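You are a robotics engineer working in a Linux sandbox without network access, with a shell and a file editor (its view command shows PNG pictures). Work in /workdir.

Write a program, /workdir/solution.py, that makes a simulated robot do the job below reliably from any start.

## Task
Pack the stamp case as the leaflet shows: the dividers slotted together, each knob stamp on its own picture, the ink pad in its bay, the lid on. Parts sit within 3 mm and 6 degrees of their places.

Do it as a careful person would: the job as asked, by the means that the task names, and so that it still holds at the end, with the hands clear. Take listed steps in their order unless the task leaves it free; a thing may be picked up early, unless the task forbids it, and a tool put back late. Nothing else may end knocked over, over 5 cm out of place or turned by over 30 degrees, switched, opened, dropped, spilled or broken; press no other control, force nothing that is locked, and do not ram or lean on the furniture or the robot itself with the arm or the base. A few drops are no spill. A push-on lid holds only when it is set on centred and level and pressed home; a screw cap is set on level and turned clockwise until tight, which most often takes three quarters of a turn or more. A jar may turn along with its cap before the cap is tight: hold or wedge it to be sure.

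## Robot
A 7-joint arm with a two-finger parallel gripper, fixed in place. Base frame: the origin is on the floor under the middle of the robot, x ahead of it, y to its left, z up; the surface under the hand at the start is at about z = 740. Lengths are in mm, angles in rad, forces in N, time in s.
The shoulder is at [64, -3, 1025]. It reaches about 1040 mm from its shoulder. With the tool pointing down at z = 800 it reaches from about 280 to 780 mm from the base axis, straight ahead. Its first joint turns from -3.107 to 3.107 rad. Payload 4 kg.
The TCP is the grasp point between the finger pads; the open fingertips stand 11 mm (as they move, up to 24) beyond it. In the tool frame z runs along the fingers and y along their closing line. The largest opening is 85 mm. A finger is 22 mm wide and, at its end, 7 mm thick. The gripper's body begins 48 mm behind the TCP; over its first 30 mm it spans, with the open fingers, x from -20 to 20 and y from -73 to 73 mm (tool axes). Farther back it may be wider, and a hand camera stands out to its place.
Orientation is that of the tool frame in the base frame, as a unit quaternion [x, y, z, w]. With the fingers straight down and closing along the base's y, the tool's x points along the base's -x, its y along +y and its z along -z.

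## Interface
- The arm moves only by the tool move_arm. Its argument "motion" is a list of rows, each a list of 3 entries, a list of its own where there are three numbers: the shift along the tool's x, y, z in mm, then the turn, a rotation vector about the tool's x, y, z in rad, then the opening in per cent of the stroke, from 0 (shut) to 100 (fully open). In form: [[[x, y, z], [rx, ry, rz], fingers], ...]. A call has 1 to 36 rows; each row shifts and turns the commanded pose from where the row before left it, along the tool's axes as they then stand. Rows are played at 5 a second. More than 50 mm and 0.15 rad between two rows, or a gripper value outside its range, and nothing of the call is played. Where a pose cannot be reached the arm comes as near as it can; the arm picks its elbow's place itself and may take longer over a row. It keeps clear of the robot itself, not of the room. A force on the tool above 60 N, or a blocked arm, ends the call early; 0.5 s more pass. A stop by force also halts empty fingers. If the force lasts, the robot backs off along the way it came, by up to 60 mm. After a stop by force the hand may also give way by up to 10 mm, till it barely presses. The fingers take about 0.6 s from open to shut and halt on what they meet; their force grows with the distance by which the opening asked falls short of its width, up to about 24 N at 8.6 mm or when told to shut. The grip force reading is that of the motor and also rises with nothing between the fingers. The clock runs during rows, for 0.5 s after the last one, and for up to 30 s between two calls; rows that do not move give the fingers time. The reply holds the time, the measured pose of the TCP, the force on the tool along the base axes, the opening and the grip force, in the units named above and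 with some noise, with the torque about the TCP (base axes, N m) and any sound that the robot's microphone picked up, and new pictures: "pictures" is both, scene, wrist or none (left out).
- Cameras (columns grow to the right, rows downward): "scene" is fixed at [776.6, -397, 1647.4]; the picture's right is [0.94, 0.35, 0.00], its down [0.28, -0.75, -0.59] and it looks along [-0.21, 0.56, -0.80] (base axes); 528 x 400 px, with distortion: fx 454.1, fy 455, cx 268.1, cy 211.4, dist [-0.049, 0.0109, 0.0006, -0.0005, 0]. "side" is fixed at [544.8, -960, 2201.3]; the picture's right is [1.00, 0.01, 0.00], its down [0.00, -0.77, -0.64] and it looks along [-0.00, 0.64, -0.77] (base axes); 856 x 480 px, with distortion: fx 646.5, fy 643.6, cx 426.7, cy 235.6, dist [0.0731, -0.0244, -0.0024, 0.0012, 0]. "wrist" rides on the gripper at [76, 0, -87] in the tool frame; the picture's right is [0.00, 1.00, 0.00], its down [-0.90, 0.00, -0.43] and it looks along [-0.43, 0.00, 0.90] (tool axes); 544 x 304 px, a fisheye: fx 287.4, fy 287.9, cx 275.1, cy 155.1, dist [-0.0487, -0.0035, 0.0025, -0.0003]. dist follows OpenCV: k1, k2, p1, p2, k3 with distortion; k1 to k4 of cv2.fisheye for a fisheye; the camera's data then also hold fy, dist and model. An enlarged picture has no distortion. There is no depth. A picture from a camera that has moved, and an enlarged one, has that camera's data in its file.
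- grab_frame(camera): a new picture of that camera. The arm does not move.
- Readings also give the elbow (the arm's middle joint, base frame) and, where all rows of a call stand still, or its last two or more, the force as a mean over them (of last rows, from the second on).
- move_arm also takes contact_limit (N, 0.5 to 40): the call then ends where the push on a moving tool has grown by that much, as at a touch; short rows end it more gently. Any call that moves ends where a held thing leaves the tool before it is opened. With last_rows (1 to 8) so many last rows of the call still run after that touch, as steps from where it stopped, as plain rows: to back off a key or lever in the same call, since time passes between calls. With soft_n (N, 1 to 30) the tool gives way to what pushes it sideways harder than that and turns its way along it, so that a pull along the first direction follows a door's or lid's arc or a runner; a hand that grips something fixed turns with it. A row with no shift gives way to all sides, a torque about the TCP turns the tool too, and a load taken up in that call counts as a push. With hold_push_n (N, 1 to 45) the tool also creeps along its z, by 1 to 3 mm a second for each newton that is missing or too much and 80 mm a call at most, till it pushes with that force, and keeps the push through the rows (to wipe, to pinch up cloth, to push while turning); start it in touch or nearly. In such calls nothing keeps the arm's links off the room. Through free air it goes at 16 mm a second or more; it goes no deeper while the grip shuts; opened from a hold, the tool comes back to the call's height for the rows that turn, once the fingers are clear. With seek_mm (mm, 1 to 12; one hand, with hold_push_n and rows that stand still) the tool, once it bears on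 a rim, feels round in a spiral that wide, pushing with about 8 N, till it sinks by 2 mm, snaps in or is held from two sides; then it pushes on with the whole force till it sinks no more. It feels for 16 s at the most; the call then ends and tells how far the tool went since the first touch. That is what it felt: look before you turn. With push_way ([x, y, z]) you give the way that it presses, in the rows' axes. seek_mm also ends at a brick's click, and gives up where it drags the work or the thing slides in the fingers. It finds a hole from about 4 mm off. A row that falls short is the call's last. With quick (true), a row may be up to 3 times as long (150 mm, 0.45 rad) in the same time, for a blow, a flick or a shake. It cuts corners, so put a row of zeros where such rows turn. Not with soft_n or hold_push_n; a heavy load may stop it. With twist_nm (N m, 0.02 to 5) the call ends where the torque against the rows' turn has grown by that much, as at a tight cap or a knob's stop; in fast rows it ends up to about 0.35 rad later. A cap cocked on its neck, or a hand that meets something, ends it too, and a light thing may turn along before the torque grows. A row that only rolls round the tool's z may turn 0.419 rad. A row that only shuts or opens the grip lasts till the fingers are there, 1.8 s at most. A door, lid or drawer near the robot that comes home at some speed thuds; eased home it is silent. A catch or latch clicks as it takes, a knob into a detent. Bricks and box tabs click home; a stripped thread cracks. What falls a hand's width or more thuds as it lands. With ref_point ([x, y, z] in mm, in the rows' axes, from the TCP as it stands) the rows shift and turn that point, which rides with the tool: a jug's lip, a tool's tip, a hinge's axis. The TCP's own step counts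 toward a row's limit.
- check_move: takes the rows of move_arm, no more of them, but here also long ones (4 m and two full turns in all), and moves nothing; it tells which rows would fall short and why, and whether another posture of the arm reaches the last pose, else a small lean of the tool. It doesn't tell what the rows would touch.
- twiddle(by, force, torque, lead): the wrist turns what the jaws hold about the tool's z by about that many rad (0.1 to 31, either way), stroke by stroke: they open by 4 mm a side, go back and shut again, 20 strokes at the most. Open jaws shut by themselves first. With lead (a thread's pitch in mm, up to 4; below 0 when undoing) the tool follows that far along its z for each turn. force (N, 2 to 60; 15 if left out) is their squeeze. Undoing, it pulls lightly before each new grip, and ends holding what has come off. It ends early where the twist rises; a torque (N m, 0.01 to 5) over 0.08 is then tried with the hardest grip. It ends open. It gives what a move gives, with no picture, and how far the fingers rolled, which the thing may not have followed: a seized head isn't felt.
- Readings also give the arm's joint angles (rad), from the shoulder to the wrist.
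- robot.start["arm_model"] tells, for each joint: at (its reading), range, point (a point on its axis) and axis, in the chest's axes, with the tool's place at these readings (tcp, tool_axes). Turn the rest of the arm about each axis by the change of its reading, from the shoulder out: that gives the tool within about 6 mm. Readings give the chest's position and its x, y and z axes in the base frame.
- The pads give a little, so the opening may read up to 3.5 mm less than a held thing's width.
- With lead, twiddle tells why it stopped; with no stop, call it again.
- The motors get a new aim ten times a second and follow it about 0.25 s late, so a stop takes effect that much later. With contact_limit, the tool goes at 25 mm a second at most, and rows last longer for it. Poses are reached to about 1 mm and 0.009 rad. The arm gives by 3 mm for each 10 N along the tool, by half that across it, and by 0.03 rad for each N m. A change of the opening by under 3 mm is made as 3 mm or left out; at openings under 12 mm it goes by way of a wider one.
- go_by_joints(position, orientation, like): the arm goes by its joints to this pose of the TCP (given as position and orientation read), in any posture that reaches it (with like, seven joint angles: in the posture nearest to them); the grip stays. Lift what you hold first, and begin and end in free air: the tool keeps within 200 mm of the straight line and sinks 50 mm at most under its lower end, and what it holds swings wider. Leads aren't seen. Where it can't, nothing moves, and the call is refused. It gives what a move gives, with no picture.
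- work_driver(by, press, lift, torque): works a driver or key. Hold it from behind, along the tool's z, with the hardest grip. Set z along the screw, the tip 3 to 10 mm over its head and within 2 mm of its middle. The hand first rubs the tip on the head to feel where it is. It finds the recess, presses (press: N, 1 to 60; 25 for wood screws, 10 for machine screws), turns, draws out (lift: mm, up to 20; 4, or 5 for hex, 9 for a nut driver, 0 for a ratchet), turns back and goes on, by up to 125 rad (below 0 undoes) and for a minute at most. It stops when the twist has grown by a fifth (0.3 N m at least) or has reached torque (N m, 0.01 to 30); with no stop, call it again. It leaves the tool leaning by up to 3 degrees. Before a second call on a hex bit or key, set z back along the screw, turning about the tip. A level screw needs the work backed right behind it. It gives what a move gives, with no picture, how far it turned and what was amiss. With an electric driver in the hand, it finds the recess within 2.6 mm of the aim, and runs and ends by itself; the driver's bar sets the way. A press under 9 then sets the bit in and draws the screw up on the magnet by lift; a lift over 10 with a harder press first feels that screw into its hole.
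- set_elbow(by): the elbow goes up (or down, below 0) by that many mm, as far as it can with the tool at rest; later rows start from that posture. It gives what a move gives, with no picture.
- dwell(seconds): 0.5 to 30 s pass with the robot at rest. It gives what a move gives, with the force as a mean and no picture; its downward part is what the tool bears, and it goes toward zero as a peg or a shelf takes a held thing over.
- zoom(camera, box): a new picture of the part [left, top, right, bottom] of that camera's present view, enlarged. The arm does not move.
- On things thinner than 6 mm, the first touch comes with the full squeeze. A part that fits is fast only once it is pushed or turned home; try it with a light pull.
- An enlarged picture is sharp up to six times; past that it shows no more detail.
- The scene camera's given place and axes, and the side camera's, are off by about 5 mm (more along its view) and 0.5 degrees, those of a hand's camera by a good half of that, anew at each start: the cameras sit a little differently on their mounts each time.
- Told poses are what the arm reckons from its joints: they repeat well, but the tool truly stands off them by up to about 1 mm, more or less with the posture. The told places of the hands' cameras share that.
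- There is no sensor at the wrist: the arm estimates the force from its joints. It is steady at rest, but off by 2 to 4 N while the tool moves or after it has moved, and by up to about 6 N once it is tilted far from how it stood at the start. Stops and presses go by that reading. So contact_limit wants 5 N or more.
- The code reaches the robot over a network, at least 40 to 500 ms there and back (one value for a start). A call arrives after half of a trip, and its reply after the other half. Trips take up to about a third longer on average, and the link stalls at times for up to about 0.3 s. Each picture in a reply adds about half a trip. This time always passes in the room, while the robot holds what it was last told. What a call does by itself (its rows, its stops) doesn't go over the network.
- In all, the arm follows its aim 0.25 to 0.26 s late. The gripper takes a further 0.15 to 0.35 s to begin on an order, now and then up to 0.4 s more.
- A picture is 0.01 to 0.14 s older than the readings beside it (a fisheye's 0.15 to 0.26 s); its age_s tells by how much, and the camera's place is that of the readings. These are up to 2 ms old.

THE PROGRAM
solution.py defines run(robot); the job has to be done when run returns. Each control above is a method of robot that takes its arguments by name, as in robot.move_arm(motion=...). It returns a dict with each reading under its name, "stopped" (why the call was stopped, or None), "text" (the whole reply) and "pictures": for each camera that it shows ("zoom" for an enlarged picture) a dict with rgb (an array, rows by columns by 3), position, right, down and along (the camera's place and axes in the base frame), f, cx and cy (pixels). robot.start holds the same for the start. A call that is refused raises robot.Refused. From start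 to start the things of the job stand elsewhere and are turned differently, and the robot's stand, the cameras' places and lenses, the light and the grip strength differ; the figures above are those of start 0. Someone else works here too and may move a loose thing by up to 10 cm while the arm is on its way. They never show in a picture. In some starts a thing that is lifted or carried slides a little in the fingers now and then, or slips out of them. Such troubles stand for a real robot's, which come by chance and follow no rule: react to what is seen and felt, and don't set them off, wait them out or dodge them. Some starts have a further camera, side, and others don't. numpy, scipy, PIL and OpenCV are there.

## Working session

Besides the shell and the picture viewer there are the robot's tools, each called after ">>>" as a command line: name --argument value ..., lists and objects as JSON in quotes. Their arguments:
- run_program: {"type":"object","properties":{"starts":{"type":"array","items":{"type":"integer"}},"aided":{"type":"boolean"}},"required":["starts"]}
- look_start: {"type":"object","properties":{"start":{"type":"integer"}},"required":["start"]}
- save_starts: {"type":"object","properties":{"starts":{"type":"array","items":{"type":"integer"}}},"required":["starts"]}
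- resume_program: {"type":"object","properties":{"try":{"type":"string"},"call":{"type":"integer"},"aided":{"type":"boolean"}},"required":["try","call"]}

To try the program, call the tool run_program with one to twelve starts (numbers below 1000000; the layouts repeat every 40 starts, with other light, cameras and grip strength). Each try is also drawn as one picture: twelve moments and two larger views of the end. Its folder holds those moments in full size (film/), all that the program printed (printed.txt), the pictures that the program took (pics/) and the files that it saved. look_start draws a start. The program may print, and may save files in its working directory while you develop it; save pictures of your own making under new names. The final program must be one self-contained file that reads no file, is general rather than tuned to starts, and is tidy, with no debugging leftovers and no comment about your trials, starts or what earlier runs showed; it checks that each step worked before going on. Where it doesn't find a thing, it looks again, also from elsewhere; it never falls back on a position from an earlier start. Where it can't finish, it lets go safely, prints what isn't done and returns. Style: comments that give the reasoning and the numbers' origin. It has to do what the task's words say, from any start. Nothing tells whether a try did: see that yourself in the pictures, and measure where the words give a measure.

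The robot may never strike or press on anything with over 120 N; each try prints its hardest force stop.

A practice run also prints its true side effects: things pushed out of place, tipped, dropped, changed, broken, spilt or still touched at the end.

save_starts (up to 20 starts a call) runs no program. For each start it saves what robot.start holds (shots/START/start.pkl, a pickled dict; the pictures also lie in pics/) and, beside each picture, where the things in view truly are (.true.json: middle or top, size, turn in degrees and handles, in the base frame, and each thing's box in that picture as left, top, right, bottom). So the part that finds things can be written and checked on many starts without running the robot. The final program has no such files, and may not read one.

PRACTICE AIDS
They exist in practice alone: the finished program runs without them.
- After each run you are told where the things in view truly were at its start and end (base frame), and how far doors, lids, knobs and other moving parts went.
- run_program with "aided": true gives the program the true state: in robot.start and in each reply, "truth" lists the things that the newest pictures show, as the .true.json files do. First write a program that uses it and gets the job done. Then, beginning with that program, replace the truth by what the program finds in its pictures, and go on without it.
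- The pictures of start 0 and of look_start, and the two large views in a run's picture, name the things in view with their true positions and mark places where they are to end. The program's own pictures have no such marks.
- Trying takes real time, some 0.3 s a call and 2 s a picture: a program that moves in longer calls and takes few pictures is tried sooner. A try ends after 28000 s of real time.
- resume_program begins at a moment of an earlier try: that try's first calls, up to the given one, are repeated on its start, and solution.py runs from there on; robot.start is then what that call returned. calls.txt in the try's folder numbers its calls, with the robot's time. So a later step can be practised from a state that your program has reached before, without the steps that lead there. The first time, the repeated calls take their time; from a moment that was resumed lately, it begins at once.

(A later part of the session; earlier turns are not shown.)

```bash
cd /workdir && cat src/5_kinds.py
```

```text
# ---------------------------------------------------------------------------- the things

class Thing:
    """Something on the table. `pose` is where it was last seen, or None."""

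    distance = 260.0    # from where the camera sees all of it

    def __init__(self, name, shape, solids):
        self.name, self.shape, self.solids = name, shape, solids
        self.others = []        # everything else on the table
        self.pose = None
        self.rough = False      # after a fall its pose is good for gripping, but not for packing
        self.lost_at = None     # where the hand was when it slipped out

    def corners(self, pose, margin=0.0):
        """The corners of the box round it; the lower ones are at the even indices."""
        low, high = np.min(self.solids, (0, 1)), np.max(self.solids, (0, 1))
        return carry(pose, list(itertools.product(*zip(low - margin, high + margin))))

    def lowest(self, pose):
        return self.corners(pose)[:, 2].min()

    def gap(self, a, b):
        """How far its corners go between two poses."""
        return norm(self.corners(a) - self.corners(b)).max()

    def neighbours(self):
        return [other for other in self.others if other.pose is not None]

    def blocked(self, points):
        """Which of the points lie inside other things."""
        inside = np.zeros(len(points), bool)
        for other in self.neighbours():
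            if norm(other.pose[:3, 3] - points[0]) < 320:
                local = carry(inverse(other.pose), points)
                for low, high in other.solids:
                    inside |= ((local > low) & (local < high)).all(1)
        return inside

    def new_edges(self, views):
        return [new_edges(view, [(other.shape, other.pose) for other in self.neighbours()])
                for view in views]

    def candidates(self, views):
        """Rough poses at which distant pictures seem to show it, the likeliest first."""
        raise NotImplementedError

    def refit(self, views, guess):
        """Its pose in close pictures if that is within some 10 mm of the guess, else None."""
        starts = [guess] + [slide_to_edges(views, self.shape, guess, reach) for reach in (5, 12)]
        fits = [fit(views, self.shape, fit(views, self.shape, start, reach=3)[0]) for start in starts]
        # Of two fits that are about as good, the one nearer to the guess is the likelier.
        pose, share = max(fits, key=lambda result: result[1] - 0.01 * apart(result[0], guess))
        log('      refit', self.name, share, show(pose), six(guess, pose), [round(float(f[1]), 2) for f in fits])  #DEV
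        return pose if share > 0.55 else None

    def seen_at(self, pose):
        self.pose, self.lost_at = pose, None


class Holder(Thing):
    """The case or the rack. It stands level, and its contents go along if it is shifted."""

    distance = 300.0

    def __init__(self, name, shape):
        super().__init__(name, shape, shape.solids)
        self.contents = []

    def seen_at(self, pose):
        for part in self.contents:
            part.pose = pose @ inverse(self.pose) @ part.pose
        self.pose = pose

    def give_up(self, part):
        self.contents = [other for other in self.contents if other is not part]


class Case(Holder):
    def __init__(self):
        super().__init__("case", CASE)

    def candidates(self, views):
        return search(views, CASE, RIM_Z, check_case)

    def refit(self, views, guess):
        shape = Shape([self.shape.edges], self.solids + [
            np.sort(carry(inverse(self.pose) @ part.pose, solid), 0)
            for part in self.contents for solid in part.solids])
        pose, share = fit(views, shape, slide_to_edges(views, shape, guess, 6), LEVEL)
        log('      refit', self.name, share, six(guess, pose))  #DEV
        return upright(pose) if share > 0.55 else None


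class Rack(Holder):
    def __init__(self):
        super().__init__("rack", rack_shape([]))
        self.stocked = False    # until the contents are listed, all five dividers are in it

    def filled_shape(self):
        places = [between(self.pose, divider.pose)[1] for divider in self.contents]
        return rack_shape([(length, y) for length, y in RACK_SLOTS
                           if not self.stocked or any(abs(y - place) < 5 for place in places)])

    def candidates(self, views):
        shape = self.filled_shape()
        return search(views, shape, shape.points[:, 2].max())

    def refit(self, views, guess):
        # From afar it looks much the same when it is turned round, or shifted by a slot.
        shape = self.filled_shape()
        guess = slide_to_edges(views, shape, guess, 6)
        pose, share = max((fit(views, shape, guess @ shift(y=y) @ way_round, LEVEL)
                           for y in (0, -33, 33) for way_round in (np.eye(4), HALF_TURN)),
                          key=lambda result: result[1] + 0.06 * (self.gap(result[0], guess) < 15))
        log('      refit', self.name, share, six(guess, pose))  #DEV
        return upright(pose) if share > 0.55 else None


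class Part(Thing):
    """A thing to pack. `homes` are its poses in the case's frame (two if it may go in either way
    round)."""

    play = 2.5          # how far from its home it may be seen, to be sure of the task's 3 mm
    aim = 0.7           # how closely it is lined up: about half of what its place takes in

    def __init__(self, name, shape, solids, homes):
        super().__init__(name, shape, solids)
        self.homes = homes
        self.origin = None      # where it stood before it was first lifted

    def is_at(self, place):
        off = between(place, self.pose)
        rise = (self.corners(self.pose) - self.corners(place))[:, 2]
        return norm(off[:2]) < self.play and abs(off[5]) < 0.07 and rise.max() < Part.play

    def pinches(self):
        """The ways to hold it for packing: (tool axes at the fingertips in its frame, width)."""
        raise NotImplementedError

    def all_pinches(self):
        """Those, and others that do for moving it about."""
        return self.pinches()

    def rests(self, grip, standing):
        """The attitudes in which it can be let go so that it ends standing, or else lying."""
        return [np.eye(4), HALF_TURN] if standing else []

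    def way_in(self, grip, tries):
        """The poses through which it goes to its home after so many failed tries, in the home's
        frame. The first is 5 mm over the case's rim; the last presses it down."""
        aside = (0, 0.6, -0.6)[tries % 3]
        return [shift(0, aside, RIM_Z + 5 - self.homes[0][2, 3]), shift(0, aside, -1.5)]


def from_above(x, z, yaw):
    return shift(x, 0, z) @ turn(z=yaw) @ FINGERS_DOWN


class Divider(Part):
    aim = 0.45
    play = 4.0      # its ends are hidden, and only in its grooves can it be at the right height
    UPSIDE_DOWN = shift(z=DIVIDER_HEIGHT) @ turn(x=np.pi)

    def __init__(self, length, home):
        super().__init__("long divider" if length == LONG else "short divider",
                         divider_shape(length),
                         [block(length / 2, DIVIDER_THICK / 2, 0, DIVIDER_HEIGHT)],
                         [home, home @ HALF_TURN])
        self.length, self.face = length, divider_face(length)
        self.slotted = False

    def pinches(self):
        # 70 mm from the end on the camera's side: that end stays in the picture, and the fingers
        # are between two slots. Their tips stay 12 mm over the floor.
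        return [(from_above(side * (self.length / 2 - 70), 12, yaw), DIVIDER_THICK)
                for side, yaw in ((1, 0), (-1, np.pi))]

    def face_pinches(self):
        return [(from_above(x, 12, yaw), DIVIDER_THICK)
                for x in np.linspace(-0.45, 0.45, 13) * self.length for yaw in (0, np.pi)]

    def edge_pinches(self, places=(0, -5, 5)):
        """Across its long edges, for when it lies flat; by default where it balances on a pad."""
        return [(shift(x, 0, DIVIDER_HEIGHT / 2) @ turn(x=side * np.pi / 2)
                 @ from_above(0, -3.5, yaw), DIVIDER_HEIGHT)
                for x in places for side in (-1, 1) for yaw in (0, np.pi)]

    def all_pinches(self):
        return (self.edge_pinches(np.linspace(-0.45, 0.45, 13) * self.length)
                + [(self.UPSIDE_DOWN @ pinch, width) for pinch, width in self.face_pinches()])

    def rests(self, grip, standing):
        return [turn(z=yaw) @ turn(x=side * roll) for yaw in (0, np.pi) for side in (-1, 1)
                for roll in (np.pi / 2, 2.6) if not standing]

    def way_in(self, grip, tries):
        """The grooves leave it only 0.7 mm of play lengthwise. So the end that the camera sees goes
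        in first and is pushed against its groove's back; then the other end swings down."""
        side, aside = np.sign(grip[0, 0]), (0, 0.6, -0.6)[tries % 3]
        end = shift(x=side * self.length / 2)
        return [end @ shift(side * push, aside, z) @ turn(y=side * rise / self.length) @ inverse(end)
                for push, z, rise in ((-1, 31, 11), (-1, 20, 11), (0.8, 20, 11), (1.2, 20, 0),
                                      (0.3, 17, 0), (0.3, -2.5, 0))]

    def candidates(self, views):
        self.rough = True
        return self.face.find(self.new_edges(views))

    def slide_to_ends(self, views, pose):
        """Slides it along its length to where the wood's warm colour ends. Its long edges say
        nothing about that, and its ends are too short to draw the edge fit from afar."""
        steps = np.arange(-12, 12, 0.2)
        merit = np.zeros(len(steps))
        for view, side in itertools.product(views, (-1, 1)):
            # Seen from beyond its end, the outline ends with the lower corner, else with the upper.
            beyond = side * carry(inverse(pose), view.eye)[0] > self.length / 2 + side * steps
            points = carry(pose, np.c_[side * self.length / 2 + steps, 0 * steps,
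                                       np.where(beyond, CHAMFER, DIVIDER_HEIGHT - 1)])
            colours = np.log(view.colours(points) + 10)
            fall = -side * ndimage.gaussian_filter1d(colours[:, 0] - colours[:, 2], 3, order=1)
            merit += np.maximum(fall, 0) * view.sees(points)
        log('      ends', steps[merit.argmax()], merit.max() * 100)  #DEV
        return pose @ shift(x=steps[merit.argmax()]) if merit.max() > 0.02 else pose

    def refit(self, views, guess):
        if self.rough:
            merit, pose = self.face.climb(self.new_edges(views), [guess, guess @ self.UPSIDE_DOWN])
            log('      rough', merit, show(pose), six(guess, pose))  #DEV
            return pose if merit > 0.7 else None
        held = apart(views[0].tool, guess) < 55
        pose = slide_to_edges(views, self.shape, guess, 1.5 if held else 5, lengthwise=0)
        pose, _ = fit(views, self.shape, pose, np.array([0.01, 3, 0.5, 0.002, 0.002, 0.05]))
        if not self.slotted:    # the grooves hide its ends
            pose = self.slide_to_ends(views, pose)
        level = fit(views, self.shape, pose, np.array([1, 3, 0.3, 0.002, 0.002, 0.05]), reach=1)
        free = fit(views, self.shape, pose, np.array([1, 3, 4, 0.02, 0.06, 0.05]))
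        log('      refit', level[1], show(level[0]), six(guess, level[0]), 'free', free[1], six(level[0], free[0]))  #DEV
        # Seen edge on, its height shows only in its apparent thickness, to about 1.5 mm.
        pose, share = free if self.gap(free[0], level[0]) > 2.5 else level
        return pose if share > 0.6 else None


class Stamp(Part):
    distance = 170.0
    # These pictures look the same in so many positions. The lightning only nearly does: which way
    # up it is gets decided at its first reading, when no finger shades it.
    SYMMETRY = {"sun": 8, "blossom": 5, "diamond": 2, "lightning": 2}

    def __init__(self, cell, card):
        super().__init__(CELL_NAMES[cell] + " stamp", DISC,
                         [block(FOOT_RADIUS, 13, 0, 14), block(13, FOOT_RADIUS, 0, 14),
                          block(HEAD_RADIUS, HEAD_RADIUS, 14, STAMP_HEIGHT)], [shift(*CELLS[cell])])
        self.cell, self.card = cell, card

    def lowest(self, pose):
        return carry(pose, np.vstack([circle(FOOT_RADIUS - 2, 0), circle(FOOT_RADIUS, 14),
                                      circle(HEAD_RADIUS, STAMP_HEIGHT)])[:, :3])[:, 2].min()

    def pinches(self):
        # The tips end just under the head: over the dividers, and with the disc in plain view.
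        return [(from_above(0, 34, yaw), 2 * HEAD_RADIUS) for yaw in np.radians(range(0, 360, 15))]

    def all_pinches(self):
        return self.pinches() + [(shift(z=15) @ turn(z=yaw), 2 * FOOT_RADIUS)
                                 for yaw in np.radians(range(0, 360, 15))]

    def rests(self, grip, standing):
        # Its wide foot rights it from 0.35 rad with ease, and that spares the hand as much lean.
        return [turn(z=yaw) @ turn(*side * tilt * grip[:3, 1])
                for yaw in np.radians(range(0, 360, 45)) for side in (-1, 1)
                for tilt in ((0, 0.35) if standing else (1.4, 1.75, 2.4))]

    def candidates(self, views):
        self.rough = True
        poses = find_stamps([materials(view, self.card.white) for view in views],
                            CELL_CHANNEL[self.cell])
        # This drops the other stamps of its colour, and the pad's inks.
        return [pose for pose in poses if not self.blocked(carry(pose, [HEAD]) - 8 * UP)[0]]

    def refit(self, views, guess):
        taken = []
        for view in views:      # the next picture is only taken if this one doesn't do
            taken.append(view)
            pose = read_stamps(view, self.card, (self.cell, guess)).get(self.cell)
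            if pose is not None and tilt_of(pose) < 0.6:
                folds = 1 if self.rough else self.SYMMETRY.get(CELL_NAMES[self.cell], 1)
                angle, self.rough = yaw_of(inverse(pose) @ guess), False
                return pose @ turn(z=angle - wrap(folds * angle) / folds)
        if not self.rough:
            return None
        score = stamp_scorer([materials(view, self.card.white) for view in taken],
                             CELL_CHANNEL[self.cell])
        merit, pose = climb(score, guess, HEAD / 2, STAMP_SPREAD)
        log('      rough', merit, show(pose), six(guess, pose))  #DEV
        # Its turn is open; with its y axis level, one of the pinches is level too.
        return (pose @ turn(z=np.arctan2(pose[2, 1], pose[2, 0]))
                if merit > 2.5 and tilt_of(pose) > 0.4 else None)


class Pad(Part):
    def __init__(self):
        super().__init__("ink pad", PAD, [block(*PAD_HALF, 0, PAD_HEIGHT)],
                         [shift(BAY_X, 0, BAY_Z) @ turn(z=np.pi / 2)])

    def pinches(self):
        # Its upper 14 mm stand out of the bay.
        return [(from_above(x, 12, yaw), 2 * PAD_HALF[1])
                for x in (0, -20, 20, -40, 40) for yaw in (0, np.pi)]

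    def candidates(self, views):
        if self.origin is None:     # untouched, so it stands level
            yield from search(views, PAD, PAD_HEIGHT, check_pad)
        for pose in PAD_FACE.find(self.new_edges(views)):
            points = carry(pose, PAD.points)
            pose = check_pad(views[np.argmax([view.sees(points).sum() for view in views])], pose)
            if pose is not None:
                yield pose


class Lid(Part):
    distance, aim = 330.0, 1.0
    play = 15.0     # it hides the case, and only over the lip can it be at the right height

    def __init__(self):
        super().__init__("lid", LID, LID.solids, [shift(z=LID_Z), shift(z=LID_Z) @ HALF_TURN])

    def pinches(self):
        # By the handle's sides, or by its ends if the hand has to lean that way to reach it.
        return [(from_above(0, LID_HEIGHT + 3, k * np.pi / 2), 2 * HANDLE_HALF[1 - k % 2])
                for k in range(4)]

    def way_in(self, grip, tries):
        """One corner goes down first, outside the lip, and is drawn against it: that lines up the
        opposite sides. Further tries draw it further, and the case slides along. The arm gives by
        some 0.5 mm for each newton, so the last pose presses it home with about 15 N."""
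        corner, draw = shift(*LIP_HALF), 1.0 + 2 * min(tries, 2)
        return [corner @ shift(-inward, -inward, z)
                @ turn(-rise / LIP_HALF[1] / 2, rise / LIP_HALF[0] / 2) @ inverse(corner)
                for inward, z, rise in ((-3, 13.5, 7.5), (-3, 3.5, 7.5), (draw, 3.5, 7.5),
                                        (draw, 3.5, 0), (draw - 1, 2, 0), (draw - 1, -9, 0))]

    def covers(self, part):
        return (np.abs(between(self.pose, part.pose)[:2]) < np.add(CASE_HALF, 25)).all()

    def candidates(self, views):
        if self.origin is None:     # untouched, so it stands level
            yield from search(views, LID, LID_HEIGHT, check_lid)
        yield from LID_FACE.find(self.new_edges(views))
```

```bash
cd /workdir && cat src/1_parts.py src/4_arm.py
```

```text
"""Packs the stamp case in the leaflet's order: long dividers, short dividers, the blue,
green and red stamps, the ink pad, the lid.

Everything is located with the hand camera, by fitting the parts' edges to enlarged pictures.
Each part is looked at before it is gripped, while it is held and after it is let go.

Lengths are in mm and angles in rad. A pose is a 4 x 4 matrix; a part's own frame has its
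origin in the middle of its foot, x along its length and z up. The parts' sizes were
triangulated from hand-camera pictures; the robot's figures are from its description.
"""
import collections
import functools
import itertools

import cv2
import numpy as np
from scipy import ndimage
from scipy.optimize import least_squares
from scipy.spatial.transform import Rotation

UP = np.array([0.0, 0.0, 1.0])


# ---------------------------------------------------------------------------- poses

def frame(axes, origin):
    pose = np.eye(4)
    pose[:3, :3], pose[:3, 3] = axes, origin
    return pose


def shift(x=0.0, y=0.0, z=0.0):
    return frame(np.eye(3), (x, y, z))


def turn(x=0.0, y=0.0, z=0.0):
    return frame(cv2.Rodrigues(np.array([x, y, z], float))[0], 0.0)


def nudge(six):
    """The pose made of a shift and a rotation vector."""
    return shift(*six[:3]) @ turn(*six[3:])


def inverse(pose):
    return frame(pose[:3, :3].T, -pose[:3, :3].T @ pose[:3, 3])


def between(a, b):
    """The shift and rotation vector that lead from a to b, along a's axes."""
    step = inverse(a) @ b
    return np.r_[step[:3, 3], Rotation.from_matrix(step[:3, :3]).as_rotvec()]


def carry(pose, points):
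    return np.asarray(points, float) @ pose[:3, :3].T + pose[:3, 3]


def norm(v):
    return np.linalg.norm(v, axis=-1)


def unit(v):
    return v / (norm(v)[..., None] + 1e-12)


def wrap(angle):
    return (angle + np.pi) % (2 * np.pi) - np.pi


def swing(a, b):
    """The rotation vector of the shortest turn from direction a to direction b."""
    axis = np.cross(a, b)
    return unit(axis) * np.arctan2(norm(axis), np.dot(a, b))


def tilt_of(pose):
    return np.arccos(np.clip(pose[2, 2], -1, 1))


def yaw_of(pose):
    return np.arctan2(pose[1, 0], pose[0, 0])


def apart(a, b):
    return norm(a[:3, 3] - b[:3, 3])


def raised(pose, by):
    return shift(z=by) @ pose


def upright(pose):
    return shift(*pose[:3, 3]) @ turn(z=yaw_of(pose))


HALF_TURN = turn(z=np.pi)


# ---------------------------------------------------------------------------- the kit

class Shape:
    """What a camera sees of a part: points on its edges, and boxes that block the view.

    A row of `edges` is a point, the edge's direction there, and 1 if the edge is known to be
    brighter on its left (seen from above), else 0. A solid is (low corner, high corner).
    """

    def __init__(self, edges, solids=()):
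        self.edges = np.vstack(edges)
        self.solids = list(solids)
        self.points = self.edges[:, :3]


def line(a, b, step=4.0, bright=0):
    a, b = np.array(a, float), np.array(b, float)
    count = max(2, int(norm(b - a) / step))
    points = a + (b - a) * ((np.arange(count) + 1) / (count + 1))[:, None]
    return np.c_[points, np.tile(np.r_[unit(b - a), bright], (count, 1))]


def rectangle(half_x, half_y, z, x=0.0, y=0.0, step=4.0, bright=0):
    corners = [(x + i * half_x, y + j * half_y, z)
               for i, j in ((-1, -1), (1, -1), (1, 1), (-1, 1), (-1, -1))]
    return np.vstack([line(a, b, step, bright) for a, b in zip(corners, corners[1:])])


def circle(radius, z, count=72, bright=0):
    angle = np.arange(count) * 2 * np.pi / count
    c, s, one = np.cos(angle), np.sin(angle), np.ones(count)
    return np.c_[radius * c, radius * s, z * one, -s, c, 0 * one, bright * one]


def block(half_x, half_y, low, high, x=0.0, y=0.0):
    return np.array([[x - half_x, y - half_y, low], [x + half_x, y + half_y, high]])


# The case: x points to the pad's bay, y to the blue row. The lid goes over a lip and rests on
# a ledge. The picture card lies on the floor, under a grid of 4 x 3 cells.
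CASE_HALF = (131.7, 81.75)
LIP_HALF = (125.4, 75.3)
CARD_Z, LEDGE_Z, LID_Z, RIM_Z = 5.0, 22.0, 22.5, 31.0
GRID_X, PITCH = -26.95, 46.0
BAY_X, BAY_Z = 92.35, 22.0
CELLS = np.array([(GRID_X + PITCH * (column - 1.5), PITCH * (1 - row), CARD_Z)
                  for row in range(3) for column in range(4)])
CELL_NAMES = ("sun cloud raindrop lightning clover apple spruce blossom "
              "note diamond crown arrow").split()
CELL_CHANNEL = [2] * 4 + [1] * 4 + [0] * 4      # a blue, a green and a red row, as RGB indices
# Where the centre of area of each printed picture lies, from the middle of its cell.
INK_CENTRES = CELLS + np.array([
    (0.0, 0.0, 0), (-0.1, -0.4, 0), (0.0, -1.6, 0), (0.0, 0.1, 0),
    (0.0, 0.6, 0), (0.1, -2.2, 0), (0.0, -0.7, 0), (0.0, 0.0, 0),
    (-0.7, -1.4, 0), (0.0, 0.0, 0), (0.0, -1.1, 0), (0.7, 0.0, 0)])
CASE = Shape(
    [rectangle(*LIP_HALF, RIM_Z), rectangle(*CASE_HALF, LEDGE_Z), rectangle(*CASE_HALF, 0),
     rectangle(90.65, 67.55, 29.5, x=GRID_X), rectangle(22.75, 70.5, RIM_Z, x=BAY_X)],
    [block(*CASE_HALF, 0, CARD_Z - 1), block(2.4, 75, 0, RIM_Z, x=67.2),
     block(3.3, 75, 0, RIM_Z, x=-122.1), block(5.1, 75, 0, RIM_Z, x=120.25)]
    + [solid for side in (-1, 1) for solid in (
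        block(125.4, 2.4, 0, RIM_Z, y=side * 72.9), block(92, 2, 0, 29.5, GRID_X, side * 69.75),
        block(131, 4, 0, LEDGE_Z, y=side * 77.7), block(4, 81, 0, LEDGE_Z, x=side * 127.7))])

# The dividers. The long ones have three flared slots in the top edge.
LONG, SHORT, DIVIDER_HEIGHT, DIVIDER_THICK, CHAMFER = 186.0, 140.0, 26.0, 2.5, 2.0


def divider_top(length, z=DIVIDER_HEIGHT, y=0.0, step=2.0):
    """The outline of a divider's top edge, with the short cross edges sampled densely."""
    cuts = [x + side * 2.8 for x in (-PITCH, 0, PITCH) for side in (-1, 1) if length == LONG]
    ends, half = [-length / 2] + cuts + [length / 2], DIVIDER_THICK / 2
    edges = []
    for a, b in zip(ends[::2], ends[1::2]):
        edges += [line((a, y + s, z), (b, y + s, z), step) for s in (-half, half)]
        edges += [line((x, y - half / 2, z), (x, y + half / 2, z), step / 8) for x in (a, b)]
    return np.vstack(edges)


def divider_shape(length):
    x, half = length / 2, DIVIDER_THICK / 2
    faces = [line((-x, y, 0), (x, y, 0)) for y in (-half, half)]
    faces += [line((end, y, 0), (end, y, DIVIDER_HEIGHT)) for end in (-x, x) for y in (-half, half)]
    faces += [line((end, -half / 2, CHAMFER), (end, half / 2, CHAMFER), 0.25) for end in (-x, x)]
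    return Shape([divider_top(length)] + faces, [block(x, half + 0.09, 0, DIVIDER_HEIGHT)])


# They come standing 33 mm apart in a rack, in the slots of two rails.
RACK_SLOTS = [(LONG, 66.0), (LONG, 33.0), (SHORT, 0.0), (SHORT, -33.0), (SHORT, -66.0)]
RACK_FLOOR, RAIL_Z, RACK_TOP = 4.0, 12.0, 30.0


def rack_shape(slots):
    """The rack with dividers in these slots."""
    cuts = np.sort([-75.7, 75.7] + [y + side * 1.8 for _, y in RACK_SLOTS for side in (-1, 1)])
    rails = [(7.0, (b - a) / 2, x, (a + b) / 2) for a, b in cuts.reshape(-1, 2) for x in (-48, 48)]
    return Shape([rectangle(hx, hy, RAIL_Z, x, y) for hx, hy, x, y in rails]
                 + [divider_top(length, RACK_TOP, y, 4.0) for length, y in slots],
                 [block(55, 75.7, 0, RACK_FLOOR)]
                 + [block(hx, hy, 0, RAIL_Z, x, y) for hx, hy, x, y in rails]
                 + [block(length / 2, DIVIDER_THICK / 2, RACK_FLOOR, RACK_TOP, y=y)
                    for length, y in slots])


# A stamp: a wooden foot, a neck, and a head with the picture on a white disc.
STAMP_HEIGHT, FOOT_RADIUS, HEAD_RADIUS, DISC_RADIUS = 51.0, 20.0, 12.2, 11.0
DISC = Shape([circle(DISC_RADIUS, STAMP_HEIGHT, bright=1)])
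FOOT = Shape([circle(FOOT_RADIUS, 4)])

# The ink pad: a black box with a white label and five inks; x points to the red one.
PAD_HALF, PAD_HEIGHT, INK_PITCH = (68.5, 21.0), 23.0, 23.5
PAD = Shape([rectangle(62, 17, PAD_HEIGHT, step=2.0, bright=1)]
            + [rectangle(11.0, 13.6, PAD_HEIGHT, x=k * INK_PITCH) for k in range(-2, 3)])

# The lid: a shallow box, open below, with a bar for a handle.
LID_HEIGHT, HANDLE_HALF, HANDLE_TOP = 40.0, (35.0, 6.9), 58.6
LID = Shape([rectangle(*CASE_HALF, LID_HEIGHT), rectangle(*CASE_HALF, 0),
             rectangle(*HANDLE_HALF, HANDLE_TOP), rectangle(*HANDLE_HALF, LID_HEIGHT)],
            [block(*CASE_HALF, 0, LID_HEIGHT), block(*HANDLE_HALF, LID_HEIGHT, HANDLE_TOP)])

TABLE_Z, MAT_Z = 740.0, 747.0     # the things stand on a cutting mat


# ---------------------------------------------------------------------------- the arm

class Failure(Exception):
    """A step didn't work; the text says how."""


class GiveUp(Exception):
    """A step of the leaflet can't be completed, so the later ones must not follow."""


class Dropped(Failure):
    def __init__(self):
        super().__init__("it slipped out of the fingers")


# From robot.start["arm_model"]: the shoulder, upper arm, forearm, and wrist to TCP.
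SHOULDER = np.array([60.0, 0.0, 1025.0])
UPPER_ARM, FOREARM, HAND = 420.8, 314.4, 309.5
STROKE = 85.0
FINGERS_DOWN = turn(x=np.pi)
SKYLINE = 815.0     # 8 mm over the tallest loose things: packed stamps and the lid's handle


def posture(tool):
    """With the elbow up: spare reach in mm, the wrist's bend and the hand's roll."""
    way = carry(tool, -HAND * UP) - SHOULDER
    distance = norm(way)
    at_wrist = np.arccos(np.clip((FOREARM ** 2 + distance ** 2 - UPPER_ARM ** 2)
                                 / (2 * FOREARM * distance), -1, 1))
    forearm = carry(turn(*at_wrist * unit(np.cross(UP, way))), unit(way))
    hinge = swing(forearm, tool[:3, 2])
    roll = np.arctan2(hinge @ tool[:3, 0], -hinge @ tool[:3, 1])
    return UPPER_ARM + FOREARM - distance, norm(hinge), roll


def in_reach(tool):
    """Keeps a margin to the straight and the folded arm, and to the wrist's limits of 2.04, 3.05."""
    spare, bend, roll = posture(tool)
    return 10 < spare < 450 and 0.15 < bend < 1.92 and abs(roll) < 2.75


def to_polar(tool):
    """Bearing, radius and height of the TCP, the hand's yaw from the bearing, and its lean."""
    x, y, _ = tool[:3, 3] - SHOULDER
    bearing = np.arctan2(y, x)
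    facing = turn(z=-bearing) @ tool
    lean = swing(-UP, facing[:3, 2])
    roll = posture(tool)[2]
    yaw = roll + wrap(yaw_of(turn(*-lean) @ facing) - roll)
    return np.array([bearing, np.hypot(x, y), tool[2, 3], yaw, lean[0], lean[1]])


def from_polar(bearing, radius, z, yaw, lean_x, lean_y):
    return (shift(*SHOULDER[:2]) @ turn(z=bearing) @ shift(radius, 0, z) @ turn(lean_x, lean_y)
            @ turn(z=yaw) @ FINGERS_DOWN)


def way_back(tool, distance):
    """The shift that takes the fingers off a part: as nearly upward as their pads allow."""
    return shift(*distance * unit(UP - tool[2, 1] * tool[:3, 1]))


class Arm:
    """Moves to absolute poses and takes pictures with the hand camera."""

    def __init__(self, robot):
        self.robot, self.reply = robot, robot.start
        self.aim = self.pose            # rows count from the commanded pose, not the measured one
        self.opening = STROKE
        self.mount = np.eye(4)
        self.lens = robot.start["pictures"]["wrist"]
        self.camera = inverse(self.pose) @ camera_pose(self.lens)

    @property
    def pose(self):
        return frame(Rotation.from_quat(self.reply["orientation"]).as_matrix(),
                     self.reply["position"])

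    @property
    def width(self):
        return self.reply["grip_width"]

    @property
    def force(self):
        return np.array(self.reply["contact_force"])

    def play(self, poses, contact_limit=None):
        """Runs through the poses, one row each. Returns why it was stopped, or None."""
        options = {"contact_limit": contact_limit} if contact_limit else {}
        for first in range(0, len(poses), 36):
            batch = poses[first:first + 36]
            steps = [between(a, b) for a, b in zip([self.aim] + batch, batch)]
            self.reply = self.robot.move_arm(
                motion=[[s[:3].tolist(), s[3:].tolist(), 100 * self.opening / STROKE]
                        for s in steps], **options)
            self.aim, stopped = batch[-1], self.reply["stopped"]
            if stopped:
                log('   STOP', self.reply["stopped"][:70], show(self.pose), self.force, self.width)  #DEV
                self.aim = self.pose
                if "left the tool" in stopped:
                    raise Dropped
                return stopped
        return None

    def straight(self, *goals, step=15.0, contact_limit=None):
        """Straight moves from goal to goal, at most `step` mm and a matching turn to a row."""
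        poses = []
        for start, goal in zip((self.aim,) + goals, goals):
            way = between(start, goal)
            count = int(max(norm(way[:3]) / step, norm(way[3:]) / min(0.012 * step, 0.14))) + 1
            poses += [start @ nudge(way * (k + 1) / count) for k in range(count)]
        return self.play(poses, contact_limit)

    def is_at(self, goal, tolerance):
        miss = between(goal, self.pose)
        return max(norm(miss[:3]), 130 * norm(miss[3:])) < tolerance     # 130: half the lid

    def arc(self, goal, step=45.0):
        """A move round the base that starts and ends gently. The hand turns the way that keeps
        its last joint off the limits."""
        start, end = to_polar(self.aim), to_polar(goal)
        for count in itertools.count(1):
            shares = 0.5 - 0.5 * np.cos(np.linspace(0, np.pi, count + 1))
            poses = [from_polar(*(start + (end - start) * share)) for share in shares]
            steps = np.array([between(a, b) for a, b in zip(poses, poses[1:])])
            if norm(steps[:, :3]).max() < step and norm(steps[:, 3:]).max() < 0.145:
                break
        # Still rows at the end: a picture is up to 0.26 s older than its readings.
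        if self.play(poses[1:] + [goal] * 3):
            raise Failure("the arm was stopped on its way")
        # Turning the hand swings the elbow out, which would use up the wrist's bend in the end.
        if abs(self.reply["joint angles"][2]) > 0.7:
            self.reply = self.robot.set_elbow(by=300)
        if not self.is_at(goal, 15):    # a joint is at its limit: start anew with the elbow up
            log('   ARC MISS', six(goal, self.pose), self.reply['joint angles'], np.round(posture(goal), 2))  #DEV
            try:
                self.reply = self.robot.go_by_joints(
                    position=goal[:3, 3].tolist(),
                    orientation=Rotation.from_matrix(goal[:3, :3]).as_quat().tolist(),
                    like=[float(end[0]), 0.6, 0, 1.4, 0, 1.2, float(posture(goal)[2])])
            except self.robot.Refused:
                self.straight(self.pose, step=45)
                raise Failure("the arm didn't reach the place") from None
        if not self.is_at(goal, 1.8):   # after a stop the commanded pose is only roughly known
            self.aim = self.pose
            self.straight(goal, goal, goal)

    def settle(self, goal, points, tolerance):
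        """Trims the aim until points that ride on the tool are where the goal would put them.

        The joints come to rest in steps of 0.002 rad, so each new aim is missed anew by about
        0.4 mm; the readings show by how much, and a slow move down then keeps its line.
        """
        for _ in range(14):
            pose = self.pose
            miss = norm((carry(goal, points) - carry(pose, points)) * [1, 1, 0.3]).max()
            if miss < tolerance:
                break
            twist = pose[:3, :3] @ between(pose, goal)[3:]
            self.play([frame(turn(*0.5 * twist)[:3, :3] @ self.aim[:3, :3],
                             self.aim[:3, 3] + 0.6 * (goal[:3, 3] - pose[:3, 3]))])
            tolerance *= 1.04
        log('      settle', _, miss)  #DEV

    def grip(self, opening):
        self.opening = float(np.clip(opening, 0, STROKE))
        self.play([self.aim] * 2)

    def withdraw(self):
        """Raises the empty hand clear of everything."""
        if self.aim[2, 3] < SKYLINE + 25:
            clear = way_back(self.aim, 20) @ self.aim
            self.straight(clear, raised(clear, max(SKYLINE + 25 - clear[2, 3], 0)))

    def look(self, points=None):
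        """An enlarged picture that holds the points; without any, one of 80 degrees across."""
        height, width = self.lens["rgb"].shape[:2]
        middle = np.array([self.lens["cx"], self.lens["cy"]])
        low, high = np.array([middle[0] - 172, 0]), np.array([middle[0] + 172, height])
        if points is not None:
            local = carry(inverse(self.pose @ self.camera @ self.mount), points)
            angle = np.arctan2(norm(local[:, :2]), local[:, 2])
            radius = self.lens["f"] * angle * (1 + self.lens["dist"][0] * angle ** 2)
            pixels = middle + unit(local[:, :2]) * radius[:, None]
            # The fisheye's far rim would stretch the picture until nothing is left of its middle.
            low = np.clip(pixels.min(0), [width / 2 - 185, 0], [width / 2 + 140, height - 45])
            high = np.clip(pixels.max(0), low + 45, [width / 2 + 185, height])
        reply = self.robot.zoom(camera="wrist", box=[int(v) for v in (*low, *high)])
        return View(reply["pictures"]["zoom"], self.mount, self.pose, self.width)

    def viewpoint(self, target, distance, yaw=0.0, lean=0.0, aside=0.0, ahead=0.27):
        """A tool pose that shows the target clear of the fingers, `aside` and `ahead` rad off their
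        direction. `yaw` counts from the camera facing the robot; the hand leans outward by `lean`,
        or as its reach demands."""
        x, y, _ = target - SHOULDER
        sight = self.camera[:3, 3] + distance * unit(np.array([-ahead, aside, 1]))
        for outward in sorted(np.arange(-8, 24) * 0.05, key=lambda angle: abs(angle - lean)):
            tool = from_polar(np.arctan2(y, x), np.hypot(x, y), target[2], yaw, 0, -outward)
            tool = tool @ shift(*-sight)
            tool = raised(tool, max(0.0, SKYLINE + 35 + 40 * abs(outward) - tool[2, 3]))
            if in_reach(tool):
                return tool
        raise Failure("there is no place to look from")
```

```bash
cd /workdir && cat dev/inject.py dev/build.sh dev/hooks.py dev/sub.py; cat dev/load.py; cat dev/pv.py
```

```text
# dev only: drops chosen parts at a random moment of their first carry
_rng=np.random.default_rng()
def inject(job,which,share=None):
    arm=job.arm;over=job.carry_over;done=set()
    def carry_over(part,goal):
        k=job.parts.index(part)
        if k in which and k not in done:
            done.add(k);play=arm.play
            def cut(poses,**o):
                arm.play=play;n=int((share or {}).get(k,_rng.uniform(0,1))*(len(poses)-1))
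                poses=(poses[:n+3]+[poses[-1]]*3)[:n+3][:36]
                steps=[between(a,b) for a,b in zip([arm.aim]+poses,poses)];w=min(100,(arm.width+14)/.85)
                arm.robot.move_arm(motion=[[s[:3].tolist(),s[3:].tolist(),0 if i<n else w] for i,s in enumerate(steps)]);arm.aim=poses[-1]
                arm.grip(0);log('INJECT',part.name,n,show(arm.pose));raise Dropped
            arm.play=cut
        over(part,goal)
    job.carry_over=carry_over
#!/bin/bash
cd /workdir
if [ "$1" = dev ]; then cat src/*.py dev/hooks.py $2 > solution.py; else cat src/*.py | grep -v '#DEV$' > solution.py; fi
python3 -m py_compile solution.py && wc -l solution.py

import pickle as _pk, traceback as _tb
np.set_printoptions(suppress=True,precision=2,linewidth=200)
DEV={};_views=[];_log=[]
def six(a,b): return '['+' '.join('%.1f'%v for v in between(a,b)[:3])+' |'+''.join(' %.0f'%(v*1e3) for v in between(a,b)[3:])+']'
def show(p): return None if p is None else '[%.1f %.1f %.1f | yaw %.1f tilt %.1f]'%(*p[:3,3],np.degrees(yaw_of(p)),np.degrees(tilt_of(p)))
def log(*a):
    with open('log.txt','a') as f: print('c%d v%d'%(DEV.get('n',0),len(_views)-1),*[round(x,2) if isinstance(x,float) else x for x in a],file=f)
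_vi=View.__init__
def _init(s,picture,mount,tool,opening):
    _views.append((dict(picture,rgb=cv2.imencode('.jpg',picture['rgb'],[1,97,cv2.IMWRITE_JPEG_SAMPLING_FACTOR,cv2.IMWRITE_JPEG_SAMPLING_FACTOR_444])[1]),mount,tool,opening));_vi(s,picture,mount,tool,opening)
View.__init__=_init
class _Count:
    def __init__(s,r): s._r=r
    def __getattr__(s,k):
        f=getattr(s._r,k)
        if k in('start','Refused'): return f
        def g(**kw):
            DEV['n']=DEV.get('n',0)+1;r=f(**kw)
            if r.get('truth'): DEV['truth']=r['truth']
            for l in r['text'].split('\n'):
                if 'sound' in l or 'heard' in l: log('   SOUND',l)
            return r
        return g
_run=run
def run(robot):
    try: _run(_Count(robot))
    except Exception: log(_tb.format_exc());print(_tb.format_exc()[-600:])
    _pk.dump(_views,open('views.pkl','wb'));_pk.dump(DEV.get('keep'),open('keep.pkl','wb'))
def sub(f,*pairs):
    f='/workdir/src/'+f;s=open(f).read()
    for a,b in zip(pairs[::2],pairs[1::2]):
        assert s.count(a)==1,(s.count(a),a)
        s=s.replace(a,b)
    open(f,'w').write(s)
import sys,glob,pickle,json,time;sys.path.insert(0,'/workdir/dev')
from mont import mont
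for _f in sorted(glob.glob('/workdir/src/*.py')): exec(compile(open(_f).read(),_f,'exec'))
np.set_printoptions(suppress=True,precision=2,linewidth=170)
def old(d,mount=np.eye(4)):
    return {p['tag']:View(p,mount,frame(p['tR'],p['tp']),p['grip']) for p in pickle.load(open(d+'/pics.pkl','rb')) if 'dist' not in p}
def draw(view,items,im=None):
    im=np.uint8(view.rgb[:,:,::-1]).copy() if im is None else im
    for shape,pose in items:
        W=carry(pose,shape.points);ok=view.sees(W)&~hidden(shape.points,carry(inverse(pose),view.eye),shape.solids)
        for u,v in np.round(view.project(W[ok])).astype(int): im[v,u]=(255,0,255)
    return im
def truth(i):
    T={}
    for f in sorted(glob.glob(f'/workdir/shots/{i%40}/pics/*.true.json')):
        for t in json.load(open(f))['things']: T[(t['name'],tuple(t['centre']))]=t
    return list(T.values())
def six(a,b): return '['+' '.join('%.1f'%v for v in between(a,b)[:3])+' |'+''.join(' %.0f'%(v*1e3) for v in between(a,b)[3:])+']'
def show(p): return '[%.1f %.1f %.1f | yaw %.1f tilt %.1f]'%(*p[:3,3],np.degrees(yaw_of(p)),np.degrees(tilt_of(p)))
DEV={}
def log(*a):
    if DEV.get('verbose'): print(*a)
def views(d):
    return [View(dict(p,rgb=cv2.imdecode(p['rgb'],1)),m,t,o) for p,m,t,o in pickle.load(open(d+'/views.pkl','rb'))]
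def crop(view,items,centre,half=40,k=6):
    c=np.round(view.project(np.array(centre,float))).astype(int)
    M=np.array([[k,0,-k*(c[0]-half)],[0,k,-k*(c[1]-half)]],float)
    im=cv2.warpAffine(np.uint8(np.clip(view.rgb[:,:,::-1]*1.3,0,255)),M,(2*half*k,2*half*k),flags=cv2.INTER_CUBIC)
    for shape,pose in items:
        W=carry(pose,shape.points);ok=view.sees(W)&~hidden(shape.points,carry(inverse(pose),view.eye),shape.solids)
        for u,v in (view.project(W[ok])-c+half)*k: cv2.circle(im,(int(round(u)),int(round(v))),1,(255,0,255),-1)
    return im
def P(x,y,z,yaw): return shift(x,y,z)@turn(z=np.radians(yaw))
def mkjob():
    j=Job.__new__(Job)
    class R: start=pickle.load(open('/workdir/shots/0/start.pkl','rb'))
    j.__init__(R);return j
def drawfit(view,shape,pose,reach=.5,k=1.5):
    im=cv2.resize(np.uint8(view.rgb[:,:,::-1]),None,fx=k,fy=k)
    s=EdgeScan(view,shape,pose,1.5)
    if len(s.index):
        o=s.nearest(reach)
        for (u,v),e in zip(view.project(carry(pose,shape.points[s.index])),o):
            cv2.circle(im,(int((u+.5)*k),int((v+.5)*k)),1,(0,255,0) if abs(e)<1.5*max(.6,.26*s.scale) else (0,255,255) if abs(e)<3 else (255,0,255),-1)
    return im
import sys,pickle,cv2,glob;sys.path.insert(0,'/workdir/dev')
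from mont import mont
d=glob.glob('/workdir/runs/'+sys.argv[1]+'*')[0] if '_' not in sys.argv[1] else '/workdir/runs/'+sys.argv[1].replace('_','_start')
P=pickle.load(open(d+'/views.pkl','rb'));ks=[int(k) for k in sys.argv[4:]]
mont([cv2.imdecode(P[k][0]['rgb'],1)[:,:,::-1] for k in ks],'/workdir/v/a.jpg',int(sys.argv[2]),float(sys.argv[3]),ks)
```

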